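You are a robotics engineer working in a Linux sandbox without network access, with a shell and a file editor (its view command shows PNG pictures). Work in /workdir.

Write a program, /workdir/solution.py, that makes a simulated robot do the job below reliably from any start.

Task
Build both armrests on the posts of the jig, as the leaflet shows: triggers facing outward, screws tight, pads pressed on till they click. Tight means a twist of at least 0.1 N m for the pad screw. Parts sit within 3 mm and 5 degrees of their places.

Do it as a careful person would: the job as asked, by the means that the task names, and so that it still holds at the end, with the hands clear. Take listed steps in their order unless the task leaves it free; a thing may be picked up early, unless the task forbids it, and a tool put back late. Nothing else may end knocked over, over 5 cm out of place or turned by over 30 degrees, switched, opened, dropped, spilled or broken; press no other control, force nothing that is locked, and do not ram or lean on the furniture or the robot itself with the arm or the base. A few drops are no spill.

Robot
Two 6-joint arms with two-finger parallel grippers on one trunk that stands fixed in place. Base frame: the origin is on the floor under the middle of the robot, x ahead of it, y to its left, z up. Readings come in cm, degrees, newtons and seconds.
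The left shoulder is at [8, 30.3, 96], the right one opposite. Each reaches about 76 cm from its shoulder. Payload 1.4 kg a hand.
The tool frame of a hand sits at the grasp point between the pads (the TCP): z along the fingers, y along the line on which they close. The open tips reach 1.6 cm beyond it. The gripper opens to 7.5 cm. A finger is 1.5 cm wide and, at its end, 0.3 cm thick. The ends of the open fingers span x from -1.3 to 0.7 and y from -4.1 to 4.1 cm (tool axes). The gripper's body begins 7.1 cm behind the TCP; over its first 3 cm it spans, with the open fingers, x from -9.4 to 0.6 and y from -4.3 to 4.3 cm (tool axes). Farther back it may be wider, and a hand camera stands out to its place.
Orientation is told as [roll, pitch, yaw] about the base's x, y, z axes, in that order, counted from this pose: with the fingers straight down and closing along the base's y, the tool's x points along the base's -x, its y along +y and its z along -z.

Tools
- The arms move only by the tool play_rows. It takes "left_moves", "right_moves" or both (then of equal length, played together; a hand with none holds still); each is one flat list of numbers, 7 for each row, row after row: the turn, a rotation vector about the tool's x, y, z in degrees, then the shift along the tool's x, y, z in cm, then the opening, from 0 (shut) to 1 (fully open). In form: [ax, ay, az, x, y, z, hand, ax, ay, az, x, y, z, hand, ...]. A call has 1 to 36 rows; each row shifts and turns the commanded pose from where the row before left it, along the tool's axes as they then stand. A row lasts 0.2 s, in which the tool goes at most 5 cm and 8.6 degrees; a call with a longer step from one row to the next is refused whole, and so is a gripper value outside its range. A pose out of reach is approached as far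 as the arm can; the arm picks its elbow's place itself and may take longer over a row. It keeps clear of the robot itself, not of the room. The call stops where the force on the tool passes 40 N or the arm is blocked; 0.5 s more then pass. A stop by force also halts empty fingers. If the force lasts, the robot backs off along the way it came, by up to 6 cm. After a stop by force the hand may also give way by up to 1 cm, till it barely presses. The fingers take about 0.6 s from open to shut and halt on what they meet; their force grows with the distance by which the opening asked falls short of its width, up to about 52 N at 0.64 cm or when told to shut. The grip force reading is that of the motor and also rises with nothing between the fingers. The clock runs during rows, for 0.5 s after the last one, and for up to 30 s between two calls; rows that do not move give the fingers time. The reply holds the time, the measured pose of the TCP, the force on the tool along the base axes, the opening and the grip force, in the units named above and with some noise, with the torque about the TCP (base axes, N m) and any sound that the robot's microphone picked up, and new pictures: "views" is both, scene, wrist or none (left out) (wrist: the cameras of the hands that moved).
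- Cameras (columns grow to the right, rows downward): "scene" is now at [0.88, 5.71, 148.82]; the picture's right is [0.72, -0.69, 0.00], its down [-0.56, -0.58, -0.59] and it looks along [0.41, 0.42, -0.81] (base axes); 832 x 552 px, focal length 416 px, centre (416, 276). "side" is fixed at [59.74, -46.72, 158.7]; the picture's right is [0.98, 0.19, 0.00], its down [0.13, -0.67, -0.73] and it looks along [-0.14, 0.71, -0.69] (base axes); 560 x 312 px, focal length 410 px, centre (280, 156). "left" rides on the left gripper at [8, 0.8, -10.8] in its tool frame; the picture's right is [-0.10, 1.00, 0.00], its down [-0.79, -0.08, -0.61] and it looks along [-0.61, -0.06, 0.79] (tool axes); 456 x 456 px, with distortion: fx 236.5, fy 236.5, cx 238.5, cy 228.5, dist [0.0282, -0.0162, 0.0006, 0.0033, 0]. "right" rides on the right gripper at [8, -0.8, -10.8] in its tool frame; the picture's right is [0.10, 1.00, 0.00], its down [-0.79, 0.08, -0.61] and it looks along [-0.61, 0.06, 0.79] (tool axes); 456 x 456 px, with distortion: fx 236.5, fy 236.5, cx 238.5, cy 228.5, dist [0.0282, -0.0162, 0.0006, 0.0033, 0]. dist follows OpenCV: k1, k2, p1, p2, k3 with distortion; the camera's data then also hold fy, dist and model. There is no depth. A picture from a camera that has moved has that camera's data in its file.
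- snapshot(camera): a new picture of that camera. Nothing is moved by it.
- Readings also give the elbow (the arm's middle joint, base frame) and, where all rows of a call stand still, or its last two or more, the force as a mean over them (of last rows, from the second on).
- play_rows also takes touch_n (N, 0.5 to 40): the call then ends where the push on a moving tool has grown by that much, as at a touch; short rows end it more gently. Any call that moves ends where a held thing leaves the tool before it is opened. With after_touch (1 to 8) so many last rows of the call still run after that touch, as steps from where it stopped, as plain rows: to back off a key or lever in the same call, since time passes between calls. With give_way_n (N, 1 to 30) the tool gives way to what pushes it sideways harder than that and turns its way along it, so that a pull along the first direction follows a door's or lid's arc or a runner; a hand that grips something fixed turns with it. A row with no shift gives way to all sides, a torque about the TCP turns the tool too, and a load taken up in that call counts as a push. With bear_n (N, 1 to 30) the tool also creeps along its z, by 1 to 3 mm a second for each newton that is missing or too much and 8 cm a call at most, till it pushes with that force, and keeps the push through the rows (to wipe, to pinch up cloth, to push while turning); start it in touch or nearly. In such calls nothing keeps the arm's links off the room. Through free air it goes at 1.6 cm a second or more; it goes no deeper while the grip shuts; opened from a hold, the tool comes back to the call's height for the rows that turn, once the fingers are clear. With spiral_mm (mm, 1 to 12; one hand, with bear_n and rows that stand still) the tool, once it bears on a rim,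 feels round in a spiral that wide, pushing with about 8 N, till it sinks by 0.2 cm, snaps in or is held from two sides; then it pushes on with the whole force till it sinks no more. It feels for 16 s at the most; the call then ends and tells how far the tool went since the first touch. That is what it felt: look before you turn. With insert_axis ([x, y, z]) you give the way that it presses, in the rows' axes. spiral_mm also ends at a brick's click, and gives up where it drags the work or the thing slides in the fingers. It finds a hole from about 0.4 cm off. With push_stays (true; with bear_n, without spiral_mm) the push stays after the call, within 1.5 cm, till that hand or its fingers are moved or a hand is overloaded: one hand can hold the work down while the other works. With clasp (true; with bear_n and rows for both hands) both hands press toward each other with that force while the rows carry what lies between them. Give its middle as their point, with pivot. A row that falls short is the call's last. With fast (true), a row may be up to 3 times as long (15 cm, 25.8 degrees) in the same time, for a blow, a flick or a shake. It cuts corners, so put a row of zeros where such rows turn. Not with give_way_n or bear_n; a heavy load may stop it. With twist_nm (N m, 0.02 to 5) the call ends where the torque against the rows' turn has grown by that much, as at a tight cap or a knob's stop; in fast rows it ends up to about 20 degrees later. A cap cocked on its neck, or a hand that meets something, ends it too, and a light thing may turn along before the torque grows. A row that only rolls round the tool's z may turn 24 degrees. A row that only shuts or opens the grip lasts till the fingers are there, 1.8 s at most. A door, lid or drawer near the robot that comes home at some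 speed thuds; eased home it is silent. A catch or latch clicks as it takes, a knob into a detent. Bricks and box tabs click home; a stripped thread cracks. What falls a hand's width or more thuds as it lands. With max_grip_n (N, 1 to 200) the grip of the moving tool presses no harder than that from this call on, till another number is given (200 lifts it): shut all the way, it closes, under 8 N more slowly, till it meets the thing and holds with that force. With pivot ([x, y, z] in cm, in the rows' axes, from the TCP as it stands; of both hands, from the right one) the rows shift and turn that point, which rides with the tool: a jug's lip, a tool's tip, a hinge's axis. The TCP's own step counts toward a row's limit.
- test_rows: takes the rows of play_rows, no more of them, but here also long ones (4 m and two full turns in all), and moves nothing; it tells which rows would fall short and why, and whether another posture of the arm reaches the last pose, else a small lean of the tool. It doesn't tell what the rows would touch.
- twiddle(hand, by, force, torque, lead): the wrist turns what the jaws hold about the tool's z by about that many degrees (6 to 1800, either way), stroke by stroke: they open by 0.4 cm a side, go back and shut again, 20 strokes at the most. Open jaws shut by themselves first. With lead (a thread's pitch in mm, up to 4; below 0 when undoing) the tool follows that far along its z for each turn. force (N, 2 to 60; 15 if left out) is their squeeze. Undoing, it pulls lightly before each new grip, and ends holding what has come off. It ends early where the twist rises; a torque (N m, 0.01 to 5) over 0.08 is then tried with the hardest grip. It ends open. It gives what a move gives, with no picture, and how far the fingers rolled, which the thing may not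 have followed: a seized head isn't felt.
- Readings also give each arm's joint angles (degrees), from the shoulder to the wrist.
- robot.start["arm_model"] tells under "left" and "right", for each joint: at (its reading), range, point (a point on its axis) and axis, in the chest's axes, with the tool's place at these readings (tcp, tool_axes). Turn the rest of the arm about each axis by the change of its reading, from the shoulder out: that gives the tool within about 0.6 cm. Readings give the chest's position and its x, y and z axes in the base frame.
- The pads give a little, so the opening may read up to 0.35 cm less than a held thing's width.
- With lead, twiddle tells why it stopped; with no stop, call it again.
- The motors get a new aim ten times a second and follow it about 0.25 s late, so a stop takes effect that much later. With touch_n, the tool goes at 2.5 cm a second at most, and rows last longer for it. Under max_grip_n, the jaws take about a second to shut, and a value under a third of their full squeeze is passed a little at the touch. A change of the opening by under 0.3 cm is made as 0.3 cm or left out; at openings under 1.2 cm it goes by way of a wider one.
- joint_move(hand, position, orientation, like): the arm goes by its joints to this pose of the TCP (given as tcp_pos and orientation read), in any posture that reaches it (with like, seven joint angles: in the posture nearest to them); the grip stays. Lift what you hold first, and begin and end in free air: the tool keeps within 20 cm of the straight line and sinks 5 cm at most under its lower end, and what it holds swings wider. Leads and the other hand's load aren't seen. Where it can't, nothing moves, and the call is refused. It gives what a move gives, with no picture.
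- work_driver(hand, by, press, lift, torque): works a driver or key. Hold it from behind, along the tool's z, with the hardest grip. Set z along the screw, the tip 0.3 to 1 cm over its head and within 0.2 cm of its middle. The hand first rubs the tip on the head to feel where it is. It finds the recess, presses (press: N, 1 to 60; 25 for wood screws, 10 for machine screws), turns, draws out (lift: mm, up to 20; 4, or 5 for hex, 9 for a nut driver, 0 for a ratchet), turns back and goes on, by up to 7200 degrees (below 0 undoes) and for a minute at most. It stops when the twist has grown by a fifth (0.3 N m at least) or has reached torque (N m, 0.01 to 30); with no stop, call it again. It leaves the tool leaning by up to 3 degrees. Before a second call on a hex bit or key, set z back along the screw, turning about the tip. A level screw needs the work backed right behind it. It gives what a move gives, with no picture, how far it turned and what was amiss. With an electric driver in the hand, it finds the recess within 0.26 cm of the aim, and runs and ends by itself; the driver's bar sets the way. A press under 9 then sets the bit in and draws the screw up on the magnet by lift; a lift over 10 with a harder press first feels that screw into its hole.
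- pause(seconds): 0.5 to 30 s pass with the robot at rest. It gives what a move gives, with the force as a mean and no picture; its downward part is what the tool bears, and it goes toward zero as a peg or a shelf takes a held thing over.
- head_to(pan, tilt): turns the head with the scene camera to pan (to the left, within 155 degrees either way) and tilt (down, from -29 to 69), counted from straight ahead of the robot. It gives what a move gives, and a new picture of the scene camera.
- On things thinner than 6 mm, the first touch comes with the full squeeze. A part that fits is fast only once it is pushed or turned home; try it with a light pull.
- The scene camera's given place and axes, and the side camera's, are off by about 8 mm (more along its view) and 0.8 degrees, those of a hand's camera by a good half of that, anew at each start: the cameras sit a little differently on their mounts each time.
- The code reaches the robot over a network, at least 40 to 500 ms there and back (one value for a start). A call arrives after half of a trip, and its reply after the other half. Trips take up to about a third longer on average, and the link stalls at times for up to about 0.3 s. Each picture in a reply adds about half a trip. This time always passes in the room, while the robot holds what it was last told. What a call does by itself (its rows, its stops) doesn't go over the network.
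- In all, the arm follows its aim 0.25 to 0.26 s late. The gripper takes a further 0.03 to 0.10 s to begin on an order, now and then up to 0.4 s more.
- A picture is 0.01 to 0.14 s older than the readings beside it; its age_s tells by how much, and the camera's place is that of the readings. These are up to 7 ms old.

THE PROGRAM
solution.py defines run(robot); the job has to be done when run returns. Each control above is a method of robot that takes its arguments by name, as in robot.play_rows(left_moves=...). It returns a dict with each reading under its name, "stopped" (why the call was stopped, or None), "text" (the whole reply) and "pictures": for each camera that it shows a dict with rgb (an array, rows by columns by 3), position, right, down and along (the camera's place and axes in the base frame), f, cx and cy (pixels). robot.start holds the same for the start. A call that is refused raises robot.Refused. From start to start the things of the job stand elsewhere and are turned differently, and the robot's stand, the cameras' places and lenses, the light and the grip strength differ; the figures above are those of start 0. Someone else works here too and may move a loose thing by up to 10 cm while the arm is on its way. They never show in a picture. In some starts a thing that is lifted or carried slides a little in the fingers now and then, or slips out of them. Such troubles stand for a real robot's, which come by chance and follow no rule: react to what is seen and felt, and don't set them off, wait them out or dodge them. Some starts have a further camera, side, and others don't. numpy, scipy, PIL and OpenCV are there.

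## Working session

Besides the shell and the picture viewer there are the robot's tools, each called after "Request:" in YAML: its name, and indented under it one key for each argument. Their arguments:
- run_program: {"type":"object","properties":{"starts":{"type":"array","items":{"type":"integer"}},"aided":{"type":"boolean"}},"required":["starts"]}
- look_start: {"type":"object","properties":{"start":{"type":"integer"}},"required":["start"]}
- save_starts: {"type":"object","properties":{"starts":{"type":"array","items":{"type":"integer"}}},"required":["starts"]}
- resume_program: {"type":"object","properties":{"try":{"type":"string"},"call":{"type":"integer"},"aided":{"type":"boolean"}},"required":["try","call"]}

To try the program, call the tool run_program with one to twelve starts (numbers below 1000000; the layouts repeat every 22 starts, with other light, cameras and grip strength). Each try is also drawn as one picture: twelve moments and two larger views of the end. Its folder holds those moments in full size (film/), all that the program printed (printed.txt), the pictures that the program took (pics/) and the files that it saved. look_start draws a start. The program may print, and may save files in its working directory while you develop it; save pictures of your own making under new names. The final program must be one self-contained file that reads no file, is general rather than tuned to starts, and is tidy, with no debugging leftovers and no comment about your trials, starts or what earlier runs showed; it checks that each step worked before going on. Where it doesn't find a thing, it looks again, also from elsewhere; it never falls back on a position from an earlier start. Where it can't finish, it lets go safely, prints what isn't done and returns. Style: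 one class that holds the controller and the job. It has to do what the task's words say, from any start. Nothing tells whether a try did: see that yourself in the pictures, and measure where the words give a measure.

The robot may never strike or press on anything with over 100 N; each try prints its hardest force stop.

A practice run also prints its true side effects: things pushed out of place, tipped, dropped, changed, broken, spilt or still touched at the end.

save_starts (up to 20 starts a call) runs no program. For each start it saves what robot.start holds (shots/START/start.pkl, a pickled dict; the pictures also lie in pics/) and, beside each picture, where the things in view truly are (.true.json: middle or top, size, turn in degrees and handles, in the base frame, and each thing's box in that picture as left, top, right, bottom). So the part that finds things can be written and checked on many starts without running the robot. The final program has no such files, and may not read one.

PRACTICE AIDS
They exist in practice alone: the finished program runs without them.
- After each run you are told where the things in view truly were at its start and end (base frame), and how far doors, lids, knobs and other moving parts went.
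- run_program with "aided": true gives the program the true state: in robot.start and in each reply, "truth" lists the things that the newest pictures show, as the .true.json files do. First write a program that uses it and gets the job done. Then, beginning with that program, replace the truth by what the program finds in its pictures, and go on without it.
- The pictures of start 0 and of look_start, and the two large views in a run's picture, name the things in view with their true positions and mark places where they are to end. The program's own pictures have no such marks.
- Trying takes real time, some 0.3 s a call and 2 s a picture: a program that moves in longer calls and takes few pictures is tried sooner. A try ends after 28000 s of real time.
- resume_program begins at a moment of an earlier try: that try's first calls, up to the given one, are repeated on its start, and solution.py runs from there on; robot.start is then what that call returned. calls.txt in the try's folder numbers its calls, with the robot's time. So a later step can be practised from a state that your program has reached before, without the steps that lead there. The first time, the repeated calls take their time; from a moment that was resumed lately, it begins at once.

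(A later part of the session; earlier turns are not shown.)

View /workdir/v/a.png

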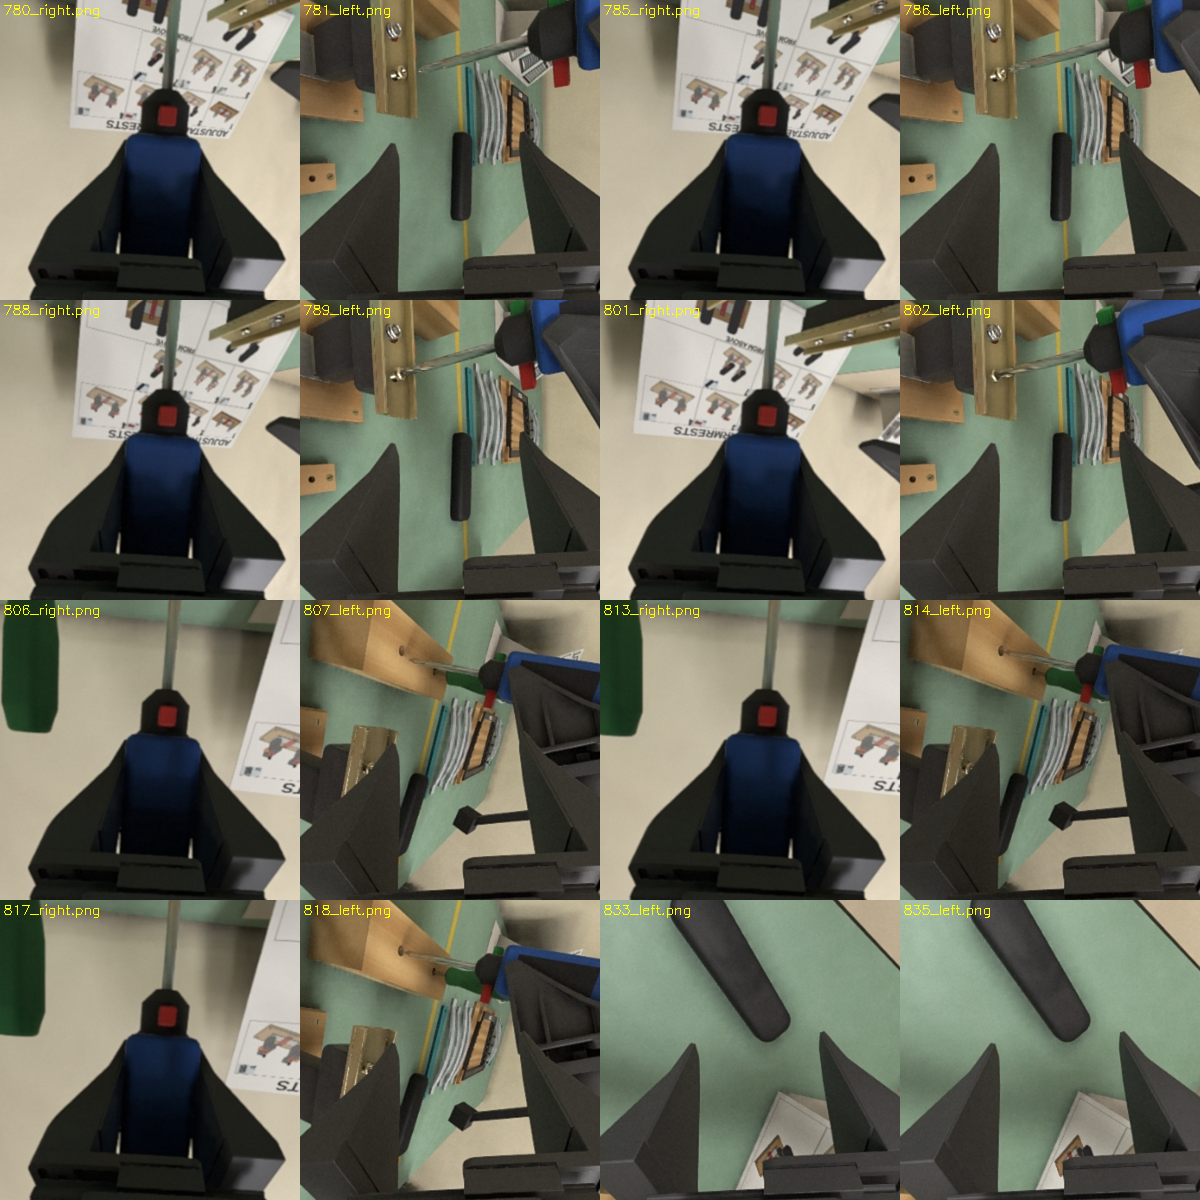

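```bash
cd /workdir && cat > hk.py <<'E'
from devb import *
def load(f):
    D=Dev.__new__(Dev);vars(D).update(pickle.load(open(f,'rb')));D.note=lambda *a,**k:None;vars(D).setdefault('vain_looks',[]);vars(D).setdefault('unsure',None);return D
if __name__=='__main__':
  for f in ['runs/070_start88/state_pads.pkl']+sorted(glob.glob('runs/069_start66/state_*.pkl'))[-4:-2]:
    D=load(f);print(f)
    for t in D.things:
        if t.kind in('pad','driver','holder','jig') : print(' ',t.kind,t.pose[:3,3],round(float(yaw_of(t.pose))),from_shoulder(apply(t.pose,box_beads(BOXES[t.kind])[:,:3])).min().round(1))
    print(D.lacking('screw'),[p.tight for p in D.posts])
E
python3 hk.py; ls runs/069_start66/*.pkl | tail -5; grep -h "RAKE" runs/07[03]_*/notes.txt runs/06[5-9]_*/notes.txt | cut -c1-150 | head -40
```

```text
runs/070_start88/state_pads.pkl
  jig [49.78 37.58 74.  ] 45 28.4
  driver [71.03 36.58 74.6 ] 45 62.1
  holder [71.03 36.58 74.  ] 45 59.5
  pad [80.84 15.02 74.  ] 149 70.8
  pad [15.46 65.59 74.01] 147 26.5
4 [set(), set()]
runs/069_start66/state_1031.pkl
  jig [48.15 37.2  74.  ] 44 26.7
  driver [69.34 35.86 74.57] 45 60.4
  holder [69.32 35.93 73.95] 45 57.8
  pad [81.   16.31 74.02] 135 68.5
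  pad [43.15 42.19 85.89] 135 28.9
0 [{3.6, 'pad', -3.6}, {3.6, -3.6}]
runs/069_start66/state_1039.pkl
  jig [48.15 37.2  74.  ] 44 26.7
  driver [69.34 35.86 74.57] 45 60.4
  holder [69.32 35.93 73.95] 45 57.8
  pad [80.47 16.73 74.  ] 142 68.9
  pad [43.15 42.19 85.89] 135 28.9
0 [{3.6, 'pad', -3.6}, {3.6, -3.6}]
runs/069_start66/state_1017.pkl
runs/069_start66/state_1031.pkl
runs/069_start66/state_1039.pkl
runs/069_start66/state_inventory.pkl
runs/069_start66/state_setup.pkl
65 RAKE screw left [70 6.72 75] [0.00 10 0.00] [12 83 34 23 64 54] [69 18] -73.52
78 RAKE screw left [69 6.77 75] [0.00 7.50 0.00] [13 81 36 21 66 38] [69 15] -72.82
91 RAKE screw left [70 6.69 75] [0.00 7.50 0.00] [13 83 31 25 68 39] [69 15] -71.59
105 RAKE screw left [70 6.81 75] [0.00 7.50 0.00] [13 83 30 26 68 35] [70 15] -71.51
120 RAKE screw left [69 6.72 75] [0.00 7.50 0.00] [13 82 33 24 67 37] [69 15] -70.37
135 RAKE screw left [70 6.94 75] [0.00 7.50 0.00] [13 82 33 25 69 38] [69 15] -69.29
146 RAKE screw left [69 8.99 75] [0.00 4.50 0.00] [11 81 34 24 62 17] [69 15] -67.96
38 XRAKE top3 [78 7.65 77] [-3.42 2.07 0.00] [19 86 34 4.18 79 -104]
53 XRAKE top8 [77 7.31 77] [-3.39 2.12 0.00] [17 86 34 4.78 96 105]
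61 XRAKE top2 [76 7.56 77] [-2.53 1.61 -0.00] [17 84 36 8.57 95 105]
77 XRAKE low [77 4.20 74] [-1.53 6.83 0.00] [22 91 34 -5.48 78 -96]
91 XRAKE low2 [77 7.54 74] [-1.97 6.72 0.00] [21 90 34 -4.00 112 92]
452 RAKE screw right [19 35 75] [6.50 -3.75 0.00] [70 84 30 22 53 3.51] [26 30] -153.94
63 RAKE screw left [68 7.45 75] [0.00 10 0.00] [12 84 31 26 66 49] [67 19] -71.41
81 RAKE screw left [67 11 75] [0.00 7.50 0.00] [9.69 81 35 35 72 76] [67 20] 171.82
52 RAKE pad left [78 11 77] [-9.55 9.55 0.00] 5 [15 86 35 2.50 102 104]
70 RAKE pad left [78 11 77] [-7.42 7.43 0.00] 5 [15 86 34 3.41 102 101]
86 RAKE pad left [77 11 77] [-9.55 9.55 0.00] 5 [15 85 37 2.29 104 104]
105 RAKE pad left [77 11 77] [-3.75 6.50 0.00] 5 [14 85 34 9.40 98 104]
114 RAKE pad left [76 11 77] [-12 6.75 0.00] 5 [16 84 34 11 79 -102]
60 RAKE screw left [66 7.90 76] [1.88 7.26 0.00] 0 [10 78 49 16 59 96]
70 RAKE screw left [67 7.70 76] [1.88 7.26 0.00] 0 [10 78 49 14 59 97]
79 RAKE screw left [67 7.86 76] [1.88 7.26 0.00] 0 [9.94 78 49 15 58 96]
89 RAKE screw left [67 7.93 76] [1.88 7.26 0.00] 0 [9.78 79 48 15 58 96]
907 RAKE spring right [69 -55 75] [-12 7.02 0.00] 0 [-23 82 35 22 66 -87]
86 RAKE screw left [66 5.89 75] [-0.01 7.50 0.00] 0 [13 79 40 19 69 44]
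101 RAKE screw left [66 7.13 75] [-0.02 10 0.00] 0 [14 79 36 31 80 66]
126 RAKE screw left [66 12 75] [-1.17 4.34 0.00] 0 [13 75 42 27 78 8.82]
138 RAKE screw left [66 13 75] [-3.19 3.18 0.00] 0 [11 76 38 32 86 45]
66 RAKE screw left [71 6.39 75] [-6.44 3.85 0.00] 0 [18 80 37 23 73 -88]
418 RAKE screw right [19 35 75] [4.35 -1.17 0.00] 0 [70 81 38 17 53 3.70]
839 RAKE pad left [75 3.85 76] [-2.98 6.33 -0.00] [23 88 34 -1.67 85 -98] [80 16] 129.70
920 RAKE pad left [75 5.49 76] [-2.76 6.43 0.00] [21 87 34 1.29 82 -102] [81 18] 127.69
931 RAKE pad left [75 5.63 76] [-0.30 3.99 0.00] [22 87 34 1.35 85 -102] [81 18] 137.87
943 RAKE pad left [75 5.52 75] [-0.27 3.99 -0.00] [21 89 34 -1.19 81 -98] [81 18] 137.42
955 RAKE pad left [75 7.02 75] [-2.58 6.51 0.01] [19 87 34 2.68 79 -99] [81 19] 126.17
969 RAKE pad left [75 7.16 75] [-2.39 6.58 0.00] [20 87 35 5.02 82 -101] [81 19] 124.45
980 RAKE pad left [74 8.53 75] [-4.52 12 0.00] [27 92 30 4.01 139 111] [81 18] 141.43
994 RAKE pad left [72 9.09 75] [-1.20 3.82 -0.00] [25 86 35 8.92 107 -83] [81 17] 140.14
1005 RAKE pad left [72 9.32 75] [-1.12 3.84 0.00] [26 86 35 13 108 -101] [81 17] 138.98
```

View /workdir/start0/pics/000_scene.png

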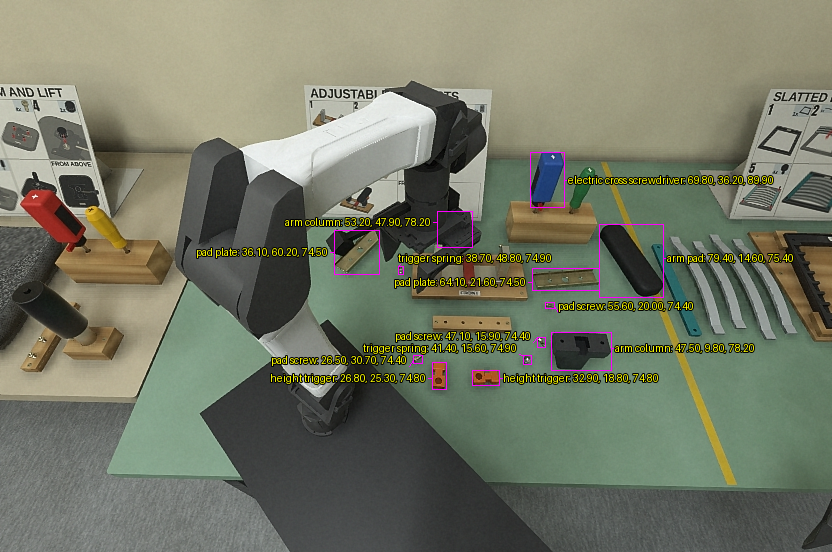

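```bash
cd /workdir && python3 - <<'E'
from ed import *
sub('b1_shapes.py','''def strokes(thing):
    """Strokes of a fingertip over the table that move a part: for each its first spot, its way, and the poses that the part goes through."""''',
'''def strokes(thing, margin):
    """Strokes that begin so far beside a part and move it: for each its first spot, its way, and the poses that the part goes through."""''')
sub('b1_shapes.py',"(side * (width + 1) + 1j * y, -side)","(side * (width + margin) + 1j * y, -side)")
sub('b1_shapes.py',"(x + 1j * end * (length + 1), -1j * end)","(x + 1j * end * (length + margin), -1j * end)")
sub('b1_shapes.py',"@ along).max() + 0.9","@ along).max() + 0.9 * margin")
sub('e_plan.py','''    def choose_stroke(self, thing):
        """How to rake a part that no grasp gets at into the open: the arm, the first tool pose, the way, and where the part should end."""
        pose, boxes, spheres, options = thing.pose, self.obstacles([thing]), box_beads(BOXES[thing.kind]), []
        for spot, way, poses in strokes(thing):
            if from_shoulder(np.array([spot, spot + way])).max() < 75 and box_gap(np.r_[spot, 0][None], *boxes) > 0.3:''',
'''    def choose_stroke(self, thing, means, reach, margin):
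        """How to rake a part that no grasp gets at into the open: the arm, the first pose, the way, and where the part should end.

        means finds the first pose of a stroke, and the room that it leaves."""
        pose, boxes, spheres, options = thing.pose, self.obstacles([thing]), box_beads(BOXES[thing.kind]), []
        for spot, way, poses in strokes(thing, margin):
            if from_shoulder(np.array([spot, spot + way])).max() < reach and box_gap(np.r_[spot, 0][None], *boxes) > 0.3:''')
sub('e_plan.py',"gap, tool = self.poke(arm, thing, spot, way)","gap, start = means(arm, thing, spot, way)")
sub('e_plan.py',"found.append((cost - 5 * gap, arm, tool, way, outcome))","found.append((cost - 5 * gap, arm, start, way, outcome))")
open('src/e_plan.py','a').write('''
    def hook(self, arm, thing, spot, way):
        """The pose in which the driver's bit comes down on a spot and goes along a way most easily; returns the room too."""
        outward, grasps = np.degrees(np.arctan2(spot[1] - 30 * arm.side, spot[0] - 6)), GRASPS['driver'][::2]
        poses = np.array([shift(*spot[:2], TABLE + 1.2) @ rot(Z, outward + turn) @ rot(Y, -lean) for turn in (-20, 0, 20) for lean in (5, 15, 25)])
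        paths = shift(*np.outer(way, [0, 0.5, 1])) @ poses[:, None]
        costs = self.put_costs(arm, self.driver, paths.reshape(-1, 4, 4), grasps, 3.5).reshape(len(poses), -1, len(grasps)).max(1)
        costs = (costs + self.put_costs(arm, self.driver, [self.driver.pose], grasps, 7.5)).min(1)
        gaps = box_gap(place_beads(paths, box_beads(BOXES['driver'])), *self.obstacles([thing, self.driver])).min(1)
        best = np.argmax(np.minimum(gaps, 0.4) - 0.1 * costs)
        return min(gaps[best], 0.4) - 0.1 * costs[best], poses[best]
''')
E
cat > hk2.py <<'E'
from hk import *
for f in ['runs/070_start88/state_pads.pkl','runs/069_start66/state_1017.pkl','runs/069_start66/state_inventory.pkl']:
    D=load(f);t=max(D.loose('pad'),key=lambda t:t.pose[0,3]);print(f,t.pose[:2,3],yaw_of(t.pose))
    if 'inventory' in f: D.things=[x for x in D.things if not x.loose or x.kind=='pad']
    t.tries=1
    for k in range(3):
        t0=time.time()
        try: arm,pose,way,out=D.choose_stroke(t,D.hook,84,1.8)
        except Trouble as e: print(e);continue
        old=t.pose;t.pose=out;e=D.ease_of_pick(t);t.pose=old
        print(arm.name,'spot',pose[:3,3],apply(inv(t.pose),pose[:3,3]),'lean',np.degrees(np.arccos(pose[2,2])).round(),'way',way,'out',out[:2,3],yaw_of(out).round(),'ease',round(e,2),'room',D.hook(arm,t,pose[:3,3],way)[0].round(2),from_shoulder(apply(out,box_beads(BOXES['pad'])[:,:3])).min().round(1),'%.0fs'%(time.time()-t0))
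E
python3 hk2.py
```

```text
runs/070_start88/state_pads.pkl [80.84 15.02] 148.62216512772187
left spot [81.82  7.79 75.2 ] [-4.6   5.67  1.2 ] lean 15.0 way [-9.77  2.13  0.  ] out [78.77 16.13] 113.0 ease 3.37 room 0.14 64.3 14s
left spot [81.82  7.79 75.2 ] [-4.6   5.67  1.2 ] lean 15.0 way [-9.77  2.13  0.  ] out [78.77 16.13] 113.0 ease 3.37 room 0.14 64.3 15s
left spot [81.82  7.79 75.2 ] [-4.6   5.67  1.2 ] lean 15.0 way [-9.77  2.13  0.  ] out [78.77 16.13] 113.0 ease 3.37 room 0.14 64.3 14s
runs/069_start66/state_1017.pkl [80.89 16.35] 136.4126001991974
left spot [73.91  6.7  75.2 ] [-1.6  11.8   1.19] lean 15.0 way [ 3.93 -0.76  0.  ] out [80.89 16.35] 136.0 ease inf room 0.18 68.6 20s
left spot [73.91  6.7  75.2 ] [-1.6  11.8   1.19] lean 15.0 way [3.96 0.57 0.  ] out [80.89 16.35] 136.0 ease inf room 0.15 68.6 19s
left spot [78.36  7.02 75.2 ] [-4.6   8.5   1.19] lean 15.0 way [-3.89 -0.95 -0.  ] out [80.89 16.35] 136.0 ease inf room 0.16 68.6 19s
runs/069_start66/state_inventory.pkl [79.2  14.22] 148.16665623751413
left spot [81.61  9.39 75.2 ] [-4.6   2.83  1.18] lean 25.0 way [-11.04   6.86  -0.  ] out [73.72 19.85] 97.0 ease 1.06 room 0.12 58.1 12s
left spot [81.61  9.39 75.2 ] [-4.6   2.83  1.18] lean 25.0 way [-11.04   6.86  -0.  ] out [73.72 19.85] 97.0 ease 1.06 room 0.12 58.1 11s
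left spot [81.61  9.39 75.2 ] [-4.6   2.83  1.18] lean 25.0 way [-11.04   6.86  -0.  ] out [73.72 19.85] 97.0 ease 1.06 room 0.12 58.1 11s
```

```bash
cd /workdir && cat > hk3.py <<'E'
from hk import *
D=load('runs/069_start66/state_1017.pkl');t=max(D.loose('pad'),key=lambda t:t.pose[0,3]);t.tries=1
print([(x.kind,x.pose[:2,3].round()) for x in D.things])
boxes=D.obstacles([t]);sp=box_beads(BOXES['pad']);O=[]
for spot,way,poses in strokes(t,1.8):
    if spot[2]>75.5: continue
    r=from_shoulder(apply(poses[-1],sp[:,:3])).min();g=box_gap(place_beads(poses,sp),*boxes)
    O.append((r,from_shoulder(np.array([spot,spot+way])).max(),float(box_gap(np.r_[spot,0][None],*boxes)),g[0],g.min(),spot,way,poses[-1]))
O.sort(key=first)
for o in O[:14]: print(np.array(o[:5]),o[5][:2],o[6][:2],o[7][:2,3],yaw_of(o[7]).round(),np.round(D.hook(D.arms['left'],t,o[5],o[6])[0],2))
E
python3 hk3.py
```

```text
[('jig', array([48., 37.])), ('block', array([48., 37.])), ('driver', array([69., 36.])), ('holder', array([69., 36.])), ('block', array([61., 50.])), ('pad', array([81., 16.])), ('column', array([53., 32.])), ('column', array([43., 42.])), ('plate', array([43., 42.])), ('trigger', array([42., 43.])), ('trigger', array([54., 31.])), ('screw', array([56., 35.])), ('spring', array([43., 42.])), ('spring', array([53., 32.])), ('screw', array([46., 45.])), ('pad', array([43., 42.])), ('screw', array([41., 40.])), ('screw', array([50., 30.])), ('plate', array([53., 32.])), ('column', array([74., 14.])), ('screw', array([84., 30.])), ('screw', array([87., 29.]))]
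[57.61 80.01  2.18 -1.34 -1.41] [84.22 13.18] [-11.83   5.39] [73.51 22.09] 103.0 -1.47
[58.43 81.53  2.4  -1.34 -1.6 ] [86.18 15.23] [-12.94   1.22] [73.27 20.11] 118.0 -1.33
[58.6  80.01  2.18 -1.34 -2.85] [84.22 13.18] [-9.42  8.96] [72.49 24.34] 136.0 -0.72
[59.4  80.01  2.18 -1.34 -1.5 ] [84.22 13.18] [-9.1   4.15] [74.76 20.63] 112.0 -0.76
[60.62 84.41  5.63 -1.34 -1.57] [90.18 23.79] [-8.96 -9.42] [71.86  9.96] 124.0 -inf
[60.67 83.18  4.04 -1.34 -1.6 ] [89.03 24.89] [ -5.39 -11.83] [73.63 10.24] 107.0 -inf
[60.9  81.53  2.4  -1.34 -1.6 ] [86.18 15.23] [-9.96  0.94] [74.76 19.07] 127.0 -1.06
[61.01 78.57  2.09 -1.34 -1.5 ] [82.27 11.12] [-9.42  8.96] [76.67 22.97] 85.0 -1.34
[61.09 78.57  2.09 -1.34 -2.84] [82.27 11.12] [-5.97 11.55] [77.33 26.36] 108.0 -0.7
[61.14 80.01  2.18 -1.34 -2.84] [84.22 13.18] [-7.24  6.89] [74.66 22.28] 136.0 -0.76
[61.45 78.57  2.09 -1.34 -1.52] [82.27 11.12] [-7.24  6.89] [77.33 21.58] 98.0 -1.06
[61.62 80.01  2.18 -1.34 -1.58] [84.22 13.18] [-12.94   1.22] [77.09 19.  ] 103.0 -1.41
[61.96 78.57  2.09 -1.34 -1.59] [82.27 11.12] [-11.83   5.39] [77.49 19.68] 90.0 -1.37
[62.01 83.11 12.41 -1.34 -1.6 ] [88.13 17.28] [-12.63  -3.08] [75.73 18.38] 127.0 -inf
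```

```bash
cd /workdir && for d in runs/073_start7[2-9] runs/070_start6[2-5]; do grep -A14 "drawn 8" $d/notes.txt | grep -m1 measured | cut -c1-150; done; python3 - <<'E'
from ed import *
sub('e_plan.py','''                if gaps.min() > min(gaps[0], 0.5) - 0.1:
''','''                if gaps.min() > min(gaps[0], 0.5) - 0.1 and norm((poses[-1] - poses[0])[:3, 3]) > 0.5:
''')
sub('f_job.py','''        arm, tool, way, outcome = self.choose_stroke(thing)
''','''        arm, tool, way, outcome = self.choose_stroke(thing, self.poke, 75, 1)
''')
sub('f_job.py','''    def set_aside(self, arm):''','''    def drag(self, thing):
        """Draw a long part that lies beyond the fingers' reach nearer, with the driver's bit for a hook."""
        _, start, way, outcome = self.choose_stroke(thing, self.hook, 84, 1.8)
        self.note('DRAG', thing.kind, thing.pose[:2, 3], yaw_of(thing.pose), start[:3, 3], way, outcome[:2, 3], yaw_of(outcome))
        arm = self.draw_driver([[start], [shift(*way) @ start]])
        tool = start @ inv(arm.grip)
        self.travel(arm, shift(z=3.5) @ tool)
        self.line(arm, shift(z=0.6) @ tool)
        self.settle(arm, tool, self.tip(arm), -0.2, 0.4, 0.3, 4, 3)
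        for move in (way, way - unit(way) + [0, 0, 3.5]):
            self.line(arm, shift(*move) @ tool, step=0.4, learn=0)
            self.note('dragged', apply(self.tool(arm), self.tip(arm)), self.reply[arm.name + '_wrist_force'])
        thing.pose, thing.distance = outcome, np.inf
        self.stow_driver(arm)
        self.look_at(thing)

    def set_aside(self, arm):''')
sub('f_job.py','''    def draw_driver(self, screws):
        """Take the driver from its holder, with the arm and the grasp that reach all screws; each is a list of seats."""''','''    def draw_driver(self, places):
        """Take the driver from its holder, with the arm and the grasp that reach all places; each is a list of poses that would serve."""''')
sub('f_job.py','''self.put_costs(arm, self.driver, [seat.host.pose @ seat.offset for seat in seats], grasps, 2.5).min(0) for seats in screws)''','''self.put_costs(arm, self.driver, poses, grasps, 2.5).min(0) for poses in places)''')
sub('f_job.py',"'no grasp of the driver reaches all screws'","'no grasp of the driver reaches all places'")
sub('g_main.py',"arm = self.draw_driver([self.seats('bit', *screw) for screw in screws])","arm = self.draw_driver([[seat.host.pose @ seat.offset for seat in self.seats('bit', *screw)] for screw in screws])")
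sub('g_main.py','''        if move is None:
            self.rake(thing)
            return
''','''        if move is None:
            remote = from_shoulder(apply(thing.pose, box_beads(BOXES[thing.kind])[:, :3])).min() > 62
            (self.drag if remote and thing.kind in FOOTPRINTS else self.rake)(thing)
            return
''')
E
cat > full.py <<'E'
from devb import *
import json
def experiment(D):
    def far(): return max(D.loose('pad'),key=lambda t:t.pose[0,3])
    for k in range(4):
        D.free_hands()
        try:
            v,t=D.look_at(far());D.tell('pad',np.array([76,14]));D.note('XPAD',t.pose[:2,3],yaw_of(t.pose),D.ease_of_pick(t))
            if from_shoulder(t.pose[:3,3])<60: break
            D.carry(v,t,False)
        except Trouble as e: D.note('XT',e)
def run(robot):
    state=None
    if robot.start['time_s']>1:
        state=json.load(open('/workdir/resume.json'))
        if isinstance(state,list): state=min(state,key=lambda f:abs(pickle.load(open(f,'rb')).get('when',0)-robot.start['time_s']))
    D=Dev(robot,state)
    try:
        if json.load(open('/workdir/dev.json')).get('exp') and any(t['name']=='arm pad' and t['centre'][0]>78 for t in robot.start.get('truth',[])):
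            if not state: D.set_up();D.take_inventory();D.checkpoint('pads')
            experiment(D)
        else: D.build()
        D.note('DONE' if not D.to_do() else 'GAVEUP')
    except Halt: D.note('HALTED')
    except Exception: D.note('FAILED',traceback.format_exc()[-700:])
    finally: D.save()
E
python3 hk2.py | cut -c1-200
```

```text
637 measured [189 0.92 158 0.71 0.00 0.00 0.00 0.00] [0.01 0.01 0.22 0.92 -0.66 0.40] [-0.37 0.19 0.21 -0.04 0.04 0.01] [0.06 0.07 0.29 -0.74 0.69 0.2
588 measured [177 0.97 204 0.92 57 0.68 23 1.00] [0.04 -0.05 0.17 0.75 -0.87 -0.32] [0.23 0.11 0.09 0.25 0.43 0.12] [0.21 -0.04 0.10 -0.25 -0.17 -0.35
582 measured [176 0.88 263 0.66 0.00 0.00 0.00 0.00] [0.02 0.04 0.25 0.68 -0.00 0.47] [-0.20 -0.06 0.02 0.10 0.14 -0.08] [-0.01 0.10 0.20 0.10 0.12 -0
runs/070_start88/state_pads.pkl [80.84 15.02] 148.62216512772187
left spot [81.82  7.79 75.2 ] [-4.6   5.67  1.2 ] lean 15.0 way [-9.77  2.13  0.  ] out [78.77 16.13] 113.0 ease 3.37 room 0.14 64.3 13s
left spot [81.82  7.79 75.2 ] [-4.6   5.67  1.2 ] lean 15.0 way [-9.77  2.13  0.  ] out [78.77 16.13] 113.0 ease 3.37 room 0.14 64.3 13s
left spot [81.82  7.79 75.2 ] [-4.6   5.67  1.2 ] lean 15.0 way [-9.77  2.13  0.  ] out [78.77 16.13] 113.0 ease 3.37 room 0.14 64.3 13s
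runs/069_start66/state_1017.pkl [80.89 16.35] 136.4126001991974
left spot [79.51 21.57 75.2 ] [ 4.6  -2.83  1.19] lean 15.0 way [ 3.64 -1.66  0.  ] out [82.18 15.42] 124.0 ease inf room 0.13 68.6 18s
left spot [77.56 19.52 75.2 ] [ 4.6  -0.    1.19] lean 15.0 way [3.89 0.95 0.  ] out [81.42 16.12] 132.0 ease inf room 0.17 68.7 18s
left spot [77.56 19.52 75.2 ] [ 4.6  -0.    1.19] lean 15.0 way [3.89 0.95 0.  ] out [81.42 16.12] 132.0 ease inf room 0.17 68.7 18s
runs/069_start66/state_inventory.pkl [79.2  14.22] 148.16665623751413
left spot [81.61  9.39 75.2 ] [-4.6   2.83  1.18] lean 25.0 way [-11.04   6.86  -0.  ] out [73.72 19.85] 97.0 ease 1.06 room 0.12 58.1 10s
left spot [81.61  9.39 75.2 ] [-4.6   2.83  1.18] lean 25.0 way [-11.04   6.86  -0.  ] out [73.72 19.85] 97.0 ease 1.06 room 0.12 58.1 10s
left spot [81.61  9.39 75.2 ] [-4.6   2.83  1.18] lean 25.0 way [-11.04   6.86  -0.  ] out [73.72 19.85] 97.0 ease 1.06 room 0.12 58.1 10s
```

```bash
cd /workdir && f=$(grep -l "RAKE screw left \[70 6.72" runs/0*/notes.txt); echo $f; grep -v "settle\|  probe" $f | sed -n '/RAKE screw left \[70 6.72/,/MOVE/p' | cut -c1-170 | grep -v "truth\|CHECKP" | head -50; grep "  settle" $f | head -12 | cut -c1-120; ls $(dirname $f) | head
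```

```text
runs/070_start70/notes.txt
65 RAKE screw left [70 6.72 75] [0.00 10 0.00] [12 83 34 23 64 54] [69 18] -73.52
71 raked [69 17 75]
73 stock [69 19] [('scr', 69, 8, 0.64)]
76 stock [57 2.04] [('pad', 43, 46, 0.82), ('pad', 48, -36, 0.71), ('col', 59, 28, 0.62), ('col', 64, -36, 0.58), ('pla', 37, 20, 0.78), ('pla', 58, -25, 0.79), ('tri', 3
76 GATHER screw [69 8.23] inf
78 stock [69 8.61] [('scr', 69, 8, 0.65)]
78 RAKE screw left [69 6.77 75] [0.00 7.50 0.00] [13 81 36 21 66 38] [69 15] -72.82
83 raked [70 14 76]
85 stock [69 16] [('scr', 69, 8, 0.65)]
87 stock [57 2.04] [('pad', 43, 46, 0.82), ('pad', 48, -36, 0.71), ('col', 59, 28, 0.62), ('col', 64, -36, 0.58), ('pla', 37, 20, 0.78), ('pla', 58, -25, 0.79), ('tri', 4
87 GATHER screw [69 8.21] inf
91 stock [69 8.59] [('scr', 69, 8, 0.65)]
91 RAKE screw left [70 6.69 75] [0.00 7.50 0.00] [13 83 31 25 68 39] [69 15] -71.59
97 raked [70 14 76]
101 stock [69 16] [('scr', 69, 8, 0.7)]
103 stock [57 2.04] [('pad', 43, 46, 0.82), ('pad', 48, -36, 0.71), ('col', 59, 28, 0.62), ('col', 64, -36, 0.58), ('pla', 37, 20, 0.78), ('pla', 58, -25, 0.79), ('tri', 
103 GATHER screw [69 8.17] inf
105 stock [69 8.54] [('scr', 70, 8, 0.59)]
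105 RAKE screw left [70 6.81 75] [0.00 7.50 0.00] [13 83 30 26 68 35] [70 15] -71.51
114 raked [70 14 76]
116 stock [69 16] [('scr', 69, 8, 0.63)]
118 stock [57 2.04] [('pad', 43, 46, 0.82), ('pad', 48, -36, 0.71), ('col', 59, 28, 0.62), ('col', 64, -36, 0.58), ('pla', 37, 20, 0.78), ('pla', 58, -25, 0.79), ('tri', 
118 GATHER screw [69 8.25] inf
120 stock [69 8.62] [('scr', 69, 8, 0.63)]
120 RAKE screw left [69 6.72 75] [0.00 7.50 0.00] [13 82 33 24 67 37] [69 15] -70.37
127 raked [70 14 76]
129 stock [69 16] [('scr', 69, 8, 0.63)]
131 stock [57 2.04] [('pad', 43, 46, 0.82), ('pad', 48, -36, 0.71), ('col', 59, 28, 0.62), ('col', 64, -36, 0.58), ('pla', 37, 20, 0.78), ('pla', 58, -25, 0.79), ('tri', 
131 GATHER screw [69 8.22] inf
135 stock [69 8.59] [('scr', 69, 8, 0.63)]
135 RAKE screw left [70 6.94 75] [0.00 7.50 0.00] [13 82 33 25 69 38] [69 15] -69.29
140 raked [70 14 75]
142 stock [69 16] [('scr', 69, 10, 0.66)]
144 stock [57 2.04] [('pad', 43, 46, 0.82), ('pad', 48, -36, 0.71), ('col', 59, 28, 0.62), ('col', 64, -36, 0.58), ('pla', 37, 20, 0.78), ('pla', 58, -25, 0.79), ('tri', 
144 GATHER screw [69 10] inf
146 stock [69 11] [('scr', 69, 11, 0.63)]
146 RAKE screw left [69 8.99 75] [0.00 4.50 0.00] [11 81 34 24 62 17] [69 15] -67.96
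155 raked [69 13 75]
157 stock [69 15] [('scr', 70, 14, 0.67)]
157 GATHER screw [70 14] 7.43
158 stock [70 14] [('scr', 70, 14, 0.58)]
158 MOVE screw [70 14] left 6.65 None True [15 69 57 8.92 89 -0.16] [67 47 103 -15 94 4.72]
68   settle [0.46 0.08 -0.35 -0.08 -0.56 -0.11] [12 82 36 23 64 54]
69   settle [-0.02 0.07 -0.31 -0.13 0.83 -0.38] [12 82 36 21 65 54]
70   settle [0.02 0.01 -0.04 -0.33 0.56 -0.51] [12 82 37 21 65 54]
81   settle [0.15 -0.13 -0.10 -0.04 -0.15 -0.20] [13 80 37 21 66 38]
82   settle [0.01 -0.02 0.06 0.29 0.48 -0.02] [13 80 38 19 66 38]
94   settle [0.20 -0.04 -1.27 0.15 0.50 0.01] [13 82 31 26 68 39]
95   settle [0.02 -0.01 -0.21 0.28 0.61 -0.20] [13 81 34 23 68 39]
96   settle [0.02 -0.11 -0.03 -0.15 0.25 -0.30] [13 82 34 24 68 39]
108   settle [0.14 0.06 -0.03 -0.04 -0.16 0.14] [14 83 30 26 68 35]
109   settle [0.13 -0.04 -0.14 -0.33 -0.02 0.00] [14 83 31 26 69 35]
110   settle [0.01 -0.04 0.20 -0.29 0.20 -0.21] [14 82 32 25 69 35]
111   settle [-0.06 0.10 -0.30 0.28 0.77 -0.11] [14 82 32 25 68 36]
calls.txt
film.png
light.pkl
notes.txt
o041_clutter_0.jpg
o045_clutter_0.jpg
o159_pre-grasp_0.jpg
o177_pre-grasp_0.jpg
o186_measured_0.jpg
o186_measured_1.jpg
```

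```bash
cd /workdir && cat light.py | head -20; python3 - <<'E'
from devb import *
L=pickle.load(open('runs/070_start70/light.pkl','rb'))
for n in list(range(80,85))+list(range(137,142)):
    c,k,d,a=L[n];a=a['left'];arm=Record(side=1,base=a['base'])
    print(n,c,'q',fmt(a['q']),'aim-read',fmt(a['aim']-a['read']),'tip',apply(forward(arm,a['q']),FINGER_ENDS),d.get('left_wrist_force'))
E
```

```text
from devb import *
def light(run):
    f='runs/%s/light.pkl'%run
    if not os.path.exists(f):
        L=readlog(run)
        pickle.dump([(c,k,{a:(list(b) if a=='pictures' else b) for a,b in d.items() if a!='arm_model'},s) for c,k,d,s in L],open(f,'wb'))
    return pickle.load(open(f,'rb'))
def runs(*tags): return [d.split('/')[1] for t in tags for d in sorted(glob.glob('runs/%s_*'%t)) if os.path.exists(d+'/log.pkl')]
def notes(run): return [(int(l.split()[0]),l.split(None,1)[1].strip()) for l in open('runs/%s/notes.txt'%run) if l[:1].isdigit() and ' ' in l.strip()]
80 play_rows q [13 79 34 26 66 37] aim-read [0.05 -1.48 2.23 -1.39 -0.10 0.09] tip [69.48  6.87 77.32] [-7.4, -0.2, -0.5]
81 play_rows q [13 80 37 21 66 38] aim-read [0.23 0.11 -1.31 1.09 -0.12 -0.11] tip [69.34  6.9  74.92] [-0.4, -0.8, -0.6]
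82 play_rows q [13 80 38 19 66 38] aim-read [0.15 0.08 -0.15 0.19 0.01 0.21] tip [69.44  6.8  74.76] [4.6, 0.3, -0.7]
83 play_rows q [5.34 76 44 20 61 31] aim-read [0.00 0.99 -0.05 0.13 -0.07 -0.27] tip [69.85 14.25 75.86] [-0.1, -0.1, 0.2]
84 play_rows q [5.27 73 44 24 61 31] aim-read [0.08 1.06 0.16 0.14 0.14 -0.21] tip [69.9  14.26 79.1 ] [-1.0, -0.5, -0.8]
137 play_rows q [13 78 33 29 69 38] aim-read [0.04 0.86 -0.31 -0.24 0.00 0.09] tip [69.73  6.97 78.5 ] [-9.0, 2.2, 1.5]
138 play_rows q [13 82 31 26 69 38] aim-read [0.01 -0.99 1.39 -0.40 -0.12 0.05] tip [69.79  6.97 75.12] [3.5, -0.8, -2.1]
139 play_rows q [13 82 32 25 69 38] aim-read [0.04 -0.39 -0.08 -0.10 -0.06 -0.14] tip [69.63  6.96 74.81] [0.0, -0.3, 0.4]
140 play_rows q [6.11 76 43 22 64 32] aim-read [-0.13 0.61 -0.72 0.58 -0.05 -0.08] tip [69.73 14.29 75.13] [-5.3, 0.4, -0.1]
141 play_rows q [6.04 73 43 25 64 32] aim-read [-0.08 0.52 -0.49 0.55 0.03 0.03] tip [69.78 14.34 78.17] [3.9, -0.6, -0.6]
```

```bash
cd /workdir && cp solution.py fallback_v11.py && printf "import sys;sys.path.insert(0,'/workdir')\nfrom full import run\n" > stub.py && cp stub.py solution.py && echo '{"real":1200,"troubles":8,"exp":1}' > dev.json && python3 -c "import full"
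```

```text
(no output)
```

Request:
run_program:
  starts: [22,44]
  aided: true

```text
start 22: the program ran to its end; ended at 174 s after 45 calls; force stops 0; side effects: none; picture: runs/088_start22/film.png
truly, at the start (base frame, cm): arm column middle [53.2, 47.9, 78.2], turned 48.0 degrees; height trigger middle [26.8, 25.3, 74.8], turned 42.0 degrees; trigger spring middle [38.7, 48.8, 74.9], turned 171.0 degrees; pad plate middle [36.1, 60.2, 74.5], turned -79.0 degrees; arm column middle [47.5, 9.8, 78.2], turned -137.0 degrees; height trigger middle [32.9, 18.8, 74.8], turned -41.0 degrees; trigger spring middle [41.4, 15.6, 74.9], turned 41.0 degrees; pad plate middle [64.1, 21.6, 74.5], turned 52.0 degrees; pad screw middle [26.5, 30.7, 74.4], turned -60.0 degrees; pad screw middle [55.6, 20.0, 74.4], turned -3.0 degrees; arm pad middle [14.4, 65.3, 75.4], turned 147.0 degrees; pad screw middle [47.1, 15.9, 74.4], turned -155.0 degrees; pad screw middle [60.9, 37.3, 74.4], turned -163.0 degrees; arm pad middle [79.4, 14.6, 75.4], turned 148.0 degrees
truly, at the end (base frame, cm): arm column middle [53.2, 47.9, 78.2], turned 48.0 degrees; height trigger middle [26.8, 25.3, 74.8], turned 42.0 degrees; trigger spring middle [38.7, 48.8, 74.9], turned 171.0 degrees; pad plate middle [36.1, 60.2, 74.5], turned -79.0 degrees; arm column middle [47.5, 9.8, 78.2], turned -137.0 degrees; height trigger middle [32.9, 18.8, 74.8], turned -41.0 degrees; trigger spring middle [41.4, 15.6, 74.9], turned 41.0 degrees; pad plate middle [64.1, 21.6, 74.5], turned 52.0 degrees; pad screw middle [26.5, 30.7, 74.4], turned -60.0 degrees; pad screw middle [55.6, 20.0, 74.4], turned -3.0 degrees; arm pad middle [14.4, 65.3, 75.4], turned 147.0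 degrees; pad screw middle [60.9, 37.3, 74.4], turned -163.0 degrees; arm pad middle [79.4, 14.6, 75.4], turned 148.0 degrees; way bar (green end pushed in: it drives in; red: o middle [69.5, 35.9, 84.8], slid to 0.5 (shut -0.5, open 0.5); electric cross screwdriver middle [69.8, 36.2, 89.9], turned -45.0 degrees; leaflet middle [56.3, 68.4, 87.3], turned -46.0 degrees
truly, parts that move: way bar (green end pushed in: it drives in; red: o slides from -5 (shut) to 5 (open) mm: 5 at the start, 5 to 5 on the way, 5 at the end; electric cross screwdriver shaft turns from 0 (shut) to 360 (open) degrees: 0 at the start, 0 to 0 on the way, 0 at the end

start 44: the program ran to its end; ended at 197 s after 47 calls; force stops 0; side effects: none; picture: runs/088_start44/film.png
truly, at the start (base frame, cm): arm column middle [53.2, 47.9, 78.2], turned 48.0 degrees; height trigger middle [26.8, 25.3, 74.8], turned 42.0 degrees; trigger spring middle [38.7, 48.8, 74.9], turned 171.0 degrees; pad plate middle [36.1, 60.2, 74.5], turned -79.0 degrees; arm column middle [47.5, 9.8, 78.2], turned -137.0 degrees; height trigger middle [32.9, 18.8, 74.8], turned -41.0 degrees; trigger spring middle [41.4, 15.6, 74.9], turned 41.0 degrees; pad plate middle [64.1, 21.6, 74.5], turned 52.0 degrees; pad screw middle [26.5, 30.7, 74.4], turned -60.0 degrees; pad screw middle [55.6, 20.0, 74.4], turned -3.0 degrees; arm pad middle [14.4, 65.3, 75.4], turned 147.0 degrees; pad screw middle [47.1, 15.9, 74.4], turned -155.0 degrees; pad screw middle [60.9, 37.3, 74.4], turned -163.0 degrees; arm pad middle [79.4, 14.6, 75.4], turned 148.0 degrees
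truly, at the end (base frame, cm): arm column middle [53.2, 47.9, 78.2], turned 48.0 degrees; height trigger middle [26.8, 25.3, 74.8], turned 42.0 degrees; trigger spring middle [38.7, 48.8, 74.9], turned 171.0 degrees; pad plate middle [36.1, 60.2, 74.5], turned -79.0 degrees; arm column middle [47.5, 9.8, 78.2], turned -137.0 degrees; height trigger middle [32.9, 18.8, 74.8], turned -41.0 degrees; trigger spring middle [41.4, 15.6, 74.9], turned 41.0 degrees; pad plate middle [64.1, 21.6, 74.5], turned 52.0 degrees; pad screw middle [26.5, 30.7, 74.4], turned -60.0 degrees; arm pad middle [14.4, 65.3, 75.4], turned 147.0 degrees; pad screw middle [60.9, 37.3, 74.4], turned -163.0 degrees; arm pad middle [79.4, 14.6, 75.4], turned 148.0 degrees; way bar (green end pushed in: it drives in; red: o middle [69.5, 35.9, 84.8], slid to 0.5 (shut -0.5, open 0.5); electric cross screwdriver middle [69.8, 36.2, 89.9], turned -45.0 degrees; cross screwdriver middle [75.8, 30.2, 84.1], turned -45.0 degrees; leaflet middle [56.3, 68.4, 87.3], turned -46.0 degrees
truly, parts that move: way bar (green end pushed in: it drives in; red: o slides from -5 (shut) to 5 (open) mm: 5 at the start, 5 to 5 on the way, 5 at the end; electric cross screwdriver shaft turns from 0 (shut) to 360 (open) degrees: 0 at the start, 0 to 0 on the way, 0 at the end
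```

```bash
cd /workdir; for d in runs/088_*; do echo $d; sed -n '/CHECKPOINT pads/,$p' $d/notes.txt | grep -v "  settle\|  probe\|stock\|drawn\|  slid\|truth" | cut -c1-190; done
```

```text
runs/088_start22
runs/088_start44
```

```bash
cd /workdir && tail -22 runs/088_start22/notes.txt | cut -c1-200; grep -n "sure" src/b2_models.py src/b3_vision.py | head
```

```text
37 stock [22 75] []
38 stock [15 66] [('pad', 14, 66, 0.8)]
39 stock [39 49] [('pla', 36, 60, 0.6), ('spr', 39, 49, 0.72)]
40 stock [42 15] [('col', 48, 10, 0.76), ('tri', 33, 19, 0.66), ('scr', 47, 16, 0.54), ('spr', 41, 15, 0.62)]
41 stock [56 20] [('pla', 64, 21, 0.61), ('scr', 47, 16, 0.68)]
42 stock [27 31] [('tri', 26, 25, 0.72), ('scr', 26, 31, 0.62)]
43 stock [36 60] [('pla', 36, 60, 0.78)]
43 clutter 0.10 2.20 True
44 stock [64 21] [('pla', 64, 22, 0.83), ('scr', 56, 20, 0.61)]
44 clutter 0.04 6.60 True
45 stock [58 44] [('scr', 61, 38, 0.62)]
45 FAILED ath.exists('state_setup.pkl') and tag!='setup': s.checkpoint('setup')
                                                               ~~~~~~~~~~~~^^^^^^^^^
  File "/workdir/devb.py", line 38, in checkpoint
    if s.counted and not os.path.exists('state_inventory.pkl') and tag!='inventory': s.checkpoint('inventory')
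                                                                                     ~~~~~~~~~~~~^^^^^^^^^^^^^
  File "/workdir/devb.py", line 38, in checkpoint
    if s.counted and not os.path.exists('state_inventory.pkl') and tag!='inventory': s.checkpoint('inventory')
                         ~~~~~~~~~~~~~~^^^^^^^^^^^^^^^^^^^^^^^
RecursionError: maximum recursion depth exceeded

45 END t=174 real=116 cpu=17
src/b3_vision.py:6:    return Record(kind=kind, pose=pose, usual=pose, parent=parent, sigma=sigma, step=np.zeros(6), loose=False, sure=False, tries=0)
src/b3_vision.py:240:        measured = []
src/b3_vision.py:244:            measured.append((points, normals, (uv * normals).sum(1) + found, weights))
src/b3_vision.py:249:            for (view, item), (points, normals, targets, weights) in zip(sightings, measured):
```

```bash
cd /workdir && sed -i "s/D.set_up();D.take_inventory()/D.set_up();D.checkpoint('setup');D.take_inventory()/" full.py
```

```text
(no output)
```

Request:
run_program:
  starts: [22,44]
  aided: true

```text
start 22: the program ran to its end; ended at 799 s after 267 calls; force stops 0; side effects: none; picture: runs/089_start22/film.png
truly, at the start (base frame, cm): arm column middle [53.2, 47.9, 78.2], turned 48.0 degrees; height trigger middle [26.8, 25.3, 74.8], turned 42.0 degrees; trigger spring middle [38.7, 48.8, 74.9], turned 171.0 degrees; pad plate middle [36.1, 60.2, 74.5], turned -79.0 degrees; arm column middle [47.5, 9.8, 78.2], turned -137.0 degrees; height trigger middle [32.9, 18.8, 74.8], turned -41.0 degrees; trigger spring middle [41.4, 15.6, 74.9], turned 41.0 degrees; pad plate middle [64.1, 21.6, 74.5], turned 52.0 degrees; pad screw middle [26.5, 30.7, 74.4], turned -60.0 degrees; pad screw middle [55.6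, 20.0, 74.4], turned -3.0 degrees; arm pad middle [14.4, 65.3, 75.4], turned 147.0 degrees; pad screw middle [47.1, 15.9, 74.4], turned -155.0 degrees; pad screw middle [60.9, 37.3, 74.4], turned -163.0 degrees; arm pad middle [79.4, 14.6, 75.4], turned 148.0 degrees
truly, at the end (base frame, cm): arm column middle [53.2, 47.9, 78.2], turned 48.0 degrees; height trigger middle [26.8, 25.3, 74.8], turned 42.0 degrees; trigger spring middle [38.7, 48.8, 74.9], turned 171.0 degrees; pad plate middle [36.1, 60.2, 74.5], turned -79.0 degrees; arm column middle [47.5, 9.8, 78.2], turned -137.0 degrees; height trigger middle [32.9, 18.8, 74.8], turned -41.0 degrees; trigger spring middle [41.4, 15.6, 74.9], turned 41.0 degrees; pad plate middle [64.1, 21.6, 74.5], turned 52.0 degrees; pad screw middle [26.5, 30.7, 74.4], turned -60.0 degrees; pad screw middle [55.6, 20.0, 74.4], turned -3.0 degrees; arm pad middle [14.4, 65.3, 75.4], turned 147.0 degrees; pad screw middle [47.1, 15.9, 74.4], turned -155.0 degrees; arm pad middle [77.7, 15.4, 75.4], turned 136.0 degrees; cross screwdriver middle [75.8, 30.2, 84.1], turned -45.0 degrees; electric cross screwdriver middle [69.7, 36.3, 89.9], turned -47.0 degrees; edge strip middle [80.0, 3.6, 74.4], turned -45.0 degrees
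truly, parts that move: way bar (green end pushed in: it drives in; red: o slides from -5 (shut) to 5 (open) mm: 5 at the start, 5 to 5 on the way, 5 at the end; electric cross screwdriver shaft turns from 0 (shut) to 360 (open) degrees: 0 at the start, -0.9 to 0.1 on the way, -0.6 at the end

start 44: the program ran to its end; ended at 764 s after 219 calls; force stops 0; side effects: none; picture: runs/089_start44/film.png
truly, at the start (base frame, cm): arm column middle [53.2, 47.9, 78.2], turned 48.0 degrees; height trigger middle [26.8, 25.3, 74.8], turned 42.0 degrees; trigger spring middle [38.7, 48.8, 74.9], turned 171.0 degrees; pad plate middle [36.1, 60.2, 74.5], turned -79.0 degrees; arm column middle [47.5, 9.8, 78.2], turned -137.0 degrees; height trigger middle [32.9, 18.8, 74.8], turned -41.0 degrees; trigger spring middle [41.4, 15.6, 74.9], turned 41.0 degrees; pad plate middle [64.1, 21.6, 74.5], turned 52.0 degrees; pad screw middle [26.5, 30.7, 74.4], turned -60.0 degrees; pad screw middle [55.6, 20.0, 74.4], turned -3.0 degrees; arm pad middle [14.4, 65.3, 75.4], turned 147.0 degrees; pad screw middle [47.1, 15.9, 74.4], turned -155.0 degrees; pad screw middle [60.9, 37.3, 74.4], turned -163.0 degrees; arm pad middle [79.4, 14.6, 75.4], turned 148.0 degrees
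truly, at the end (base frame, cm): arm column middle [53.2, 47.9, 78.2], turned 48.0 degrees; height trigger middle [26.8, 25.3, 74.8], turned 42.0 degrees; trigger spring middle [38.7, 48.8, 74.9], turned 171.0 degrees; pad plate middle [36.1, 60.2, 74.5], turned -79.0 degrees; arm column middle [47.5, 9.8, 78.2], turned -137.0 degrees; height trigger middle [32.9, 18.8, 74.8], turned -41.0 degrees; trigger spring middle [41.4, 15.6, 74.9], turned 41.0 degrees; pad plate middle [64.1, 21.6, 74.5], turned 52.0 degrees; pad screw middle [26.5, 30.7, 74.4], turned -60.0 degrees; pad screw middle [55.6, 20.0, 74.4], turned -3.0 degrees; arm pad middle [14.4, 65.3, 75.4], turned 147.0 degrees; pad screw middle [47.1, 15.9, 74.4], turned -155.0 degrees; arm pad middle [77.5, 15.6, 75.4], turned 135.0 degrees; cross screwdriver middle [75.8, 30.2, 84.1], turned -45.0 degrees; electric cross screwdriver middle [69.6, 36.3, 89.9], turned -47.0 degrees; edge strip middle [80.0, 3.6, 74.4], turned -45.0 degrees
truly, parts that move: way bar (green end pushed in: it drives in; red: o slides from -5 (shut) to 5 (open) mm: 5 at the start, 5 to 5 on the way, 5 at the end; electric cross screwdriver shaft turns from 0 (shut) to 360 (open) degrees: 0 at the start, -1 to 0 on the way, -0.9 at the end
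```

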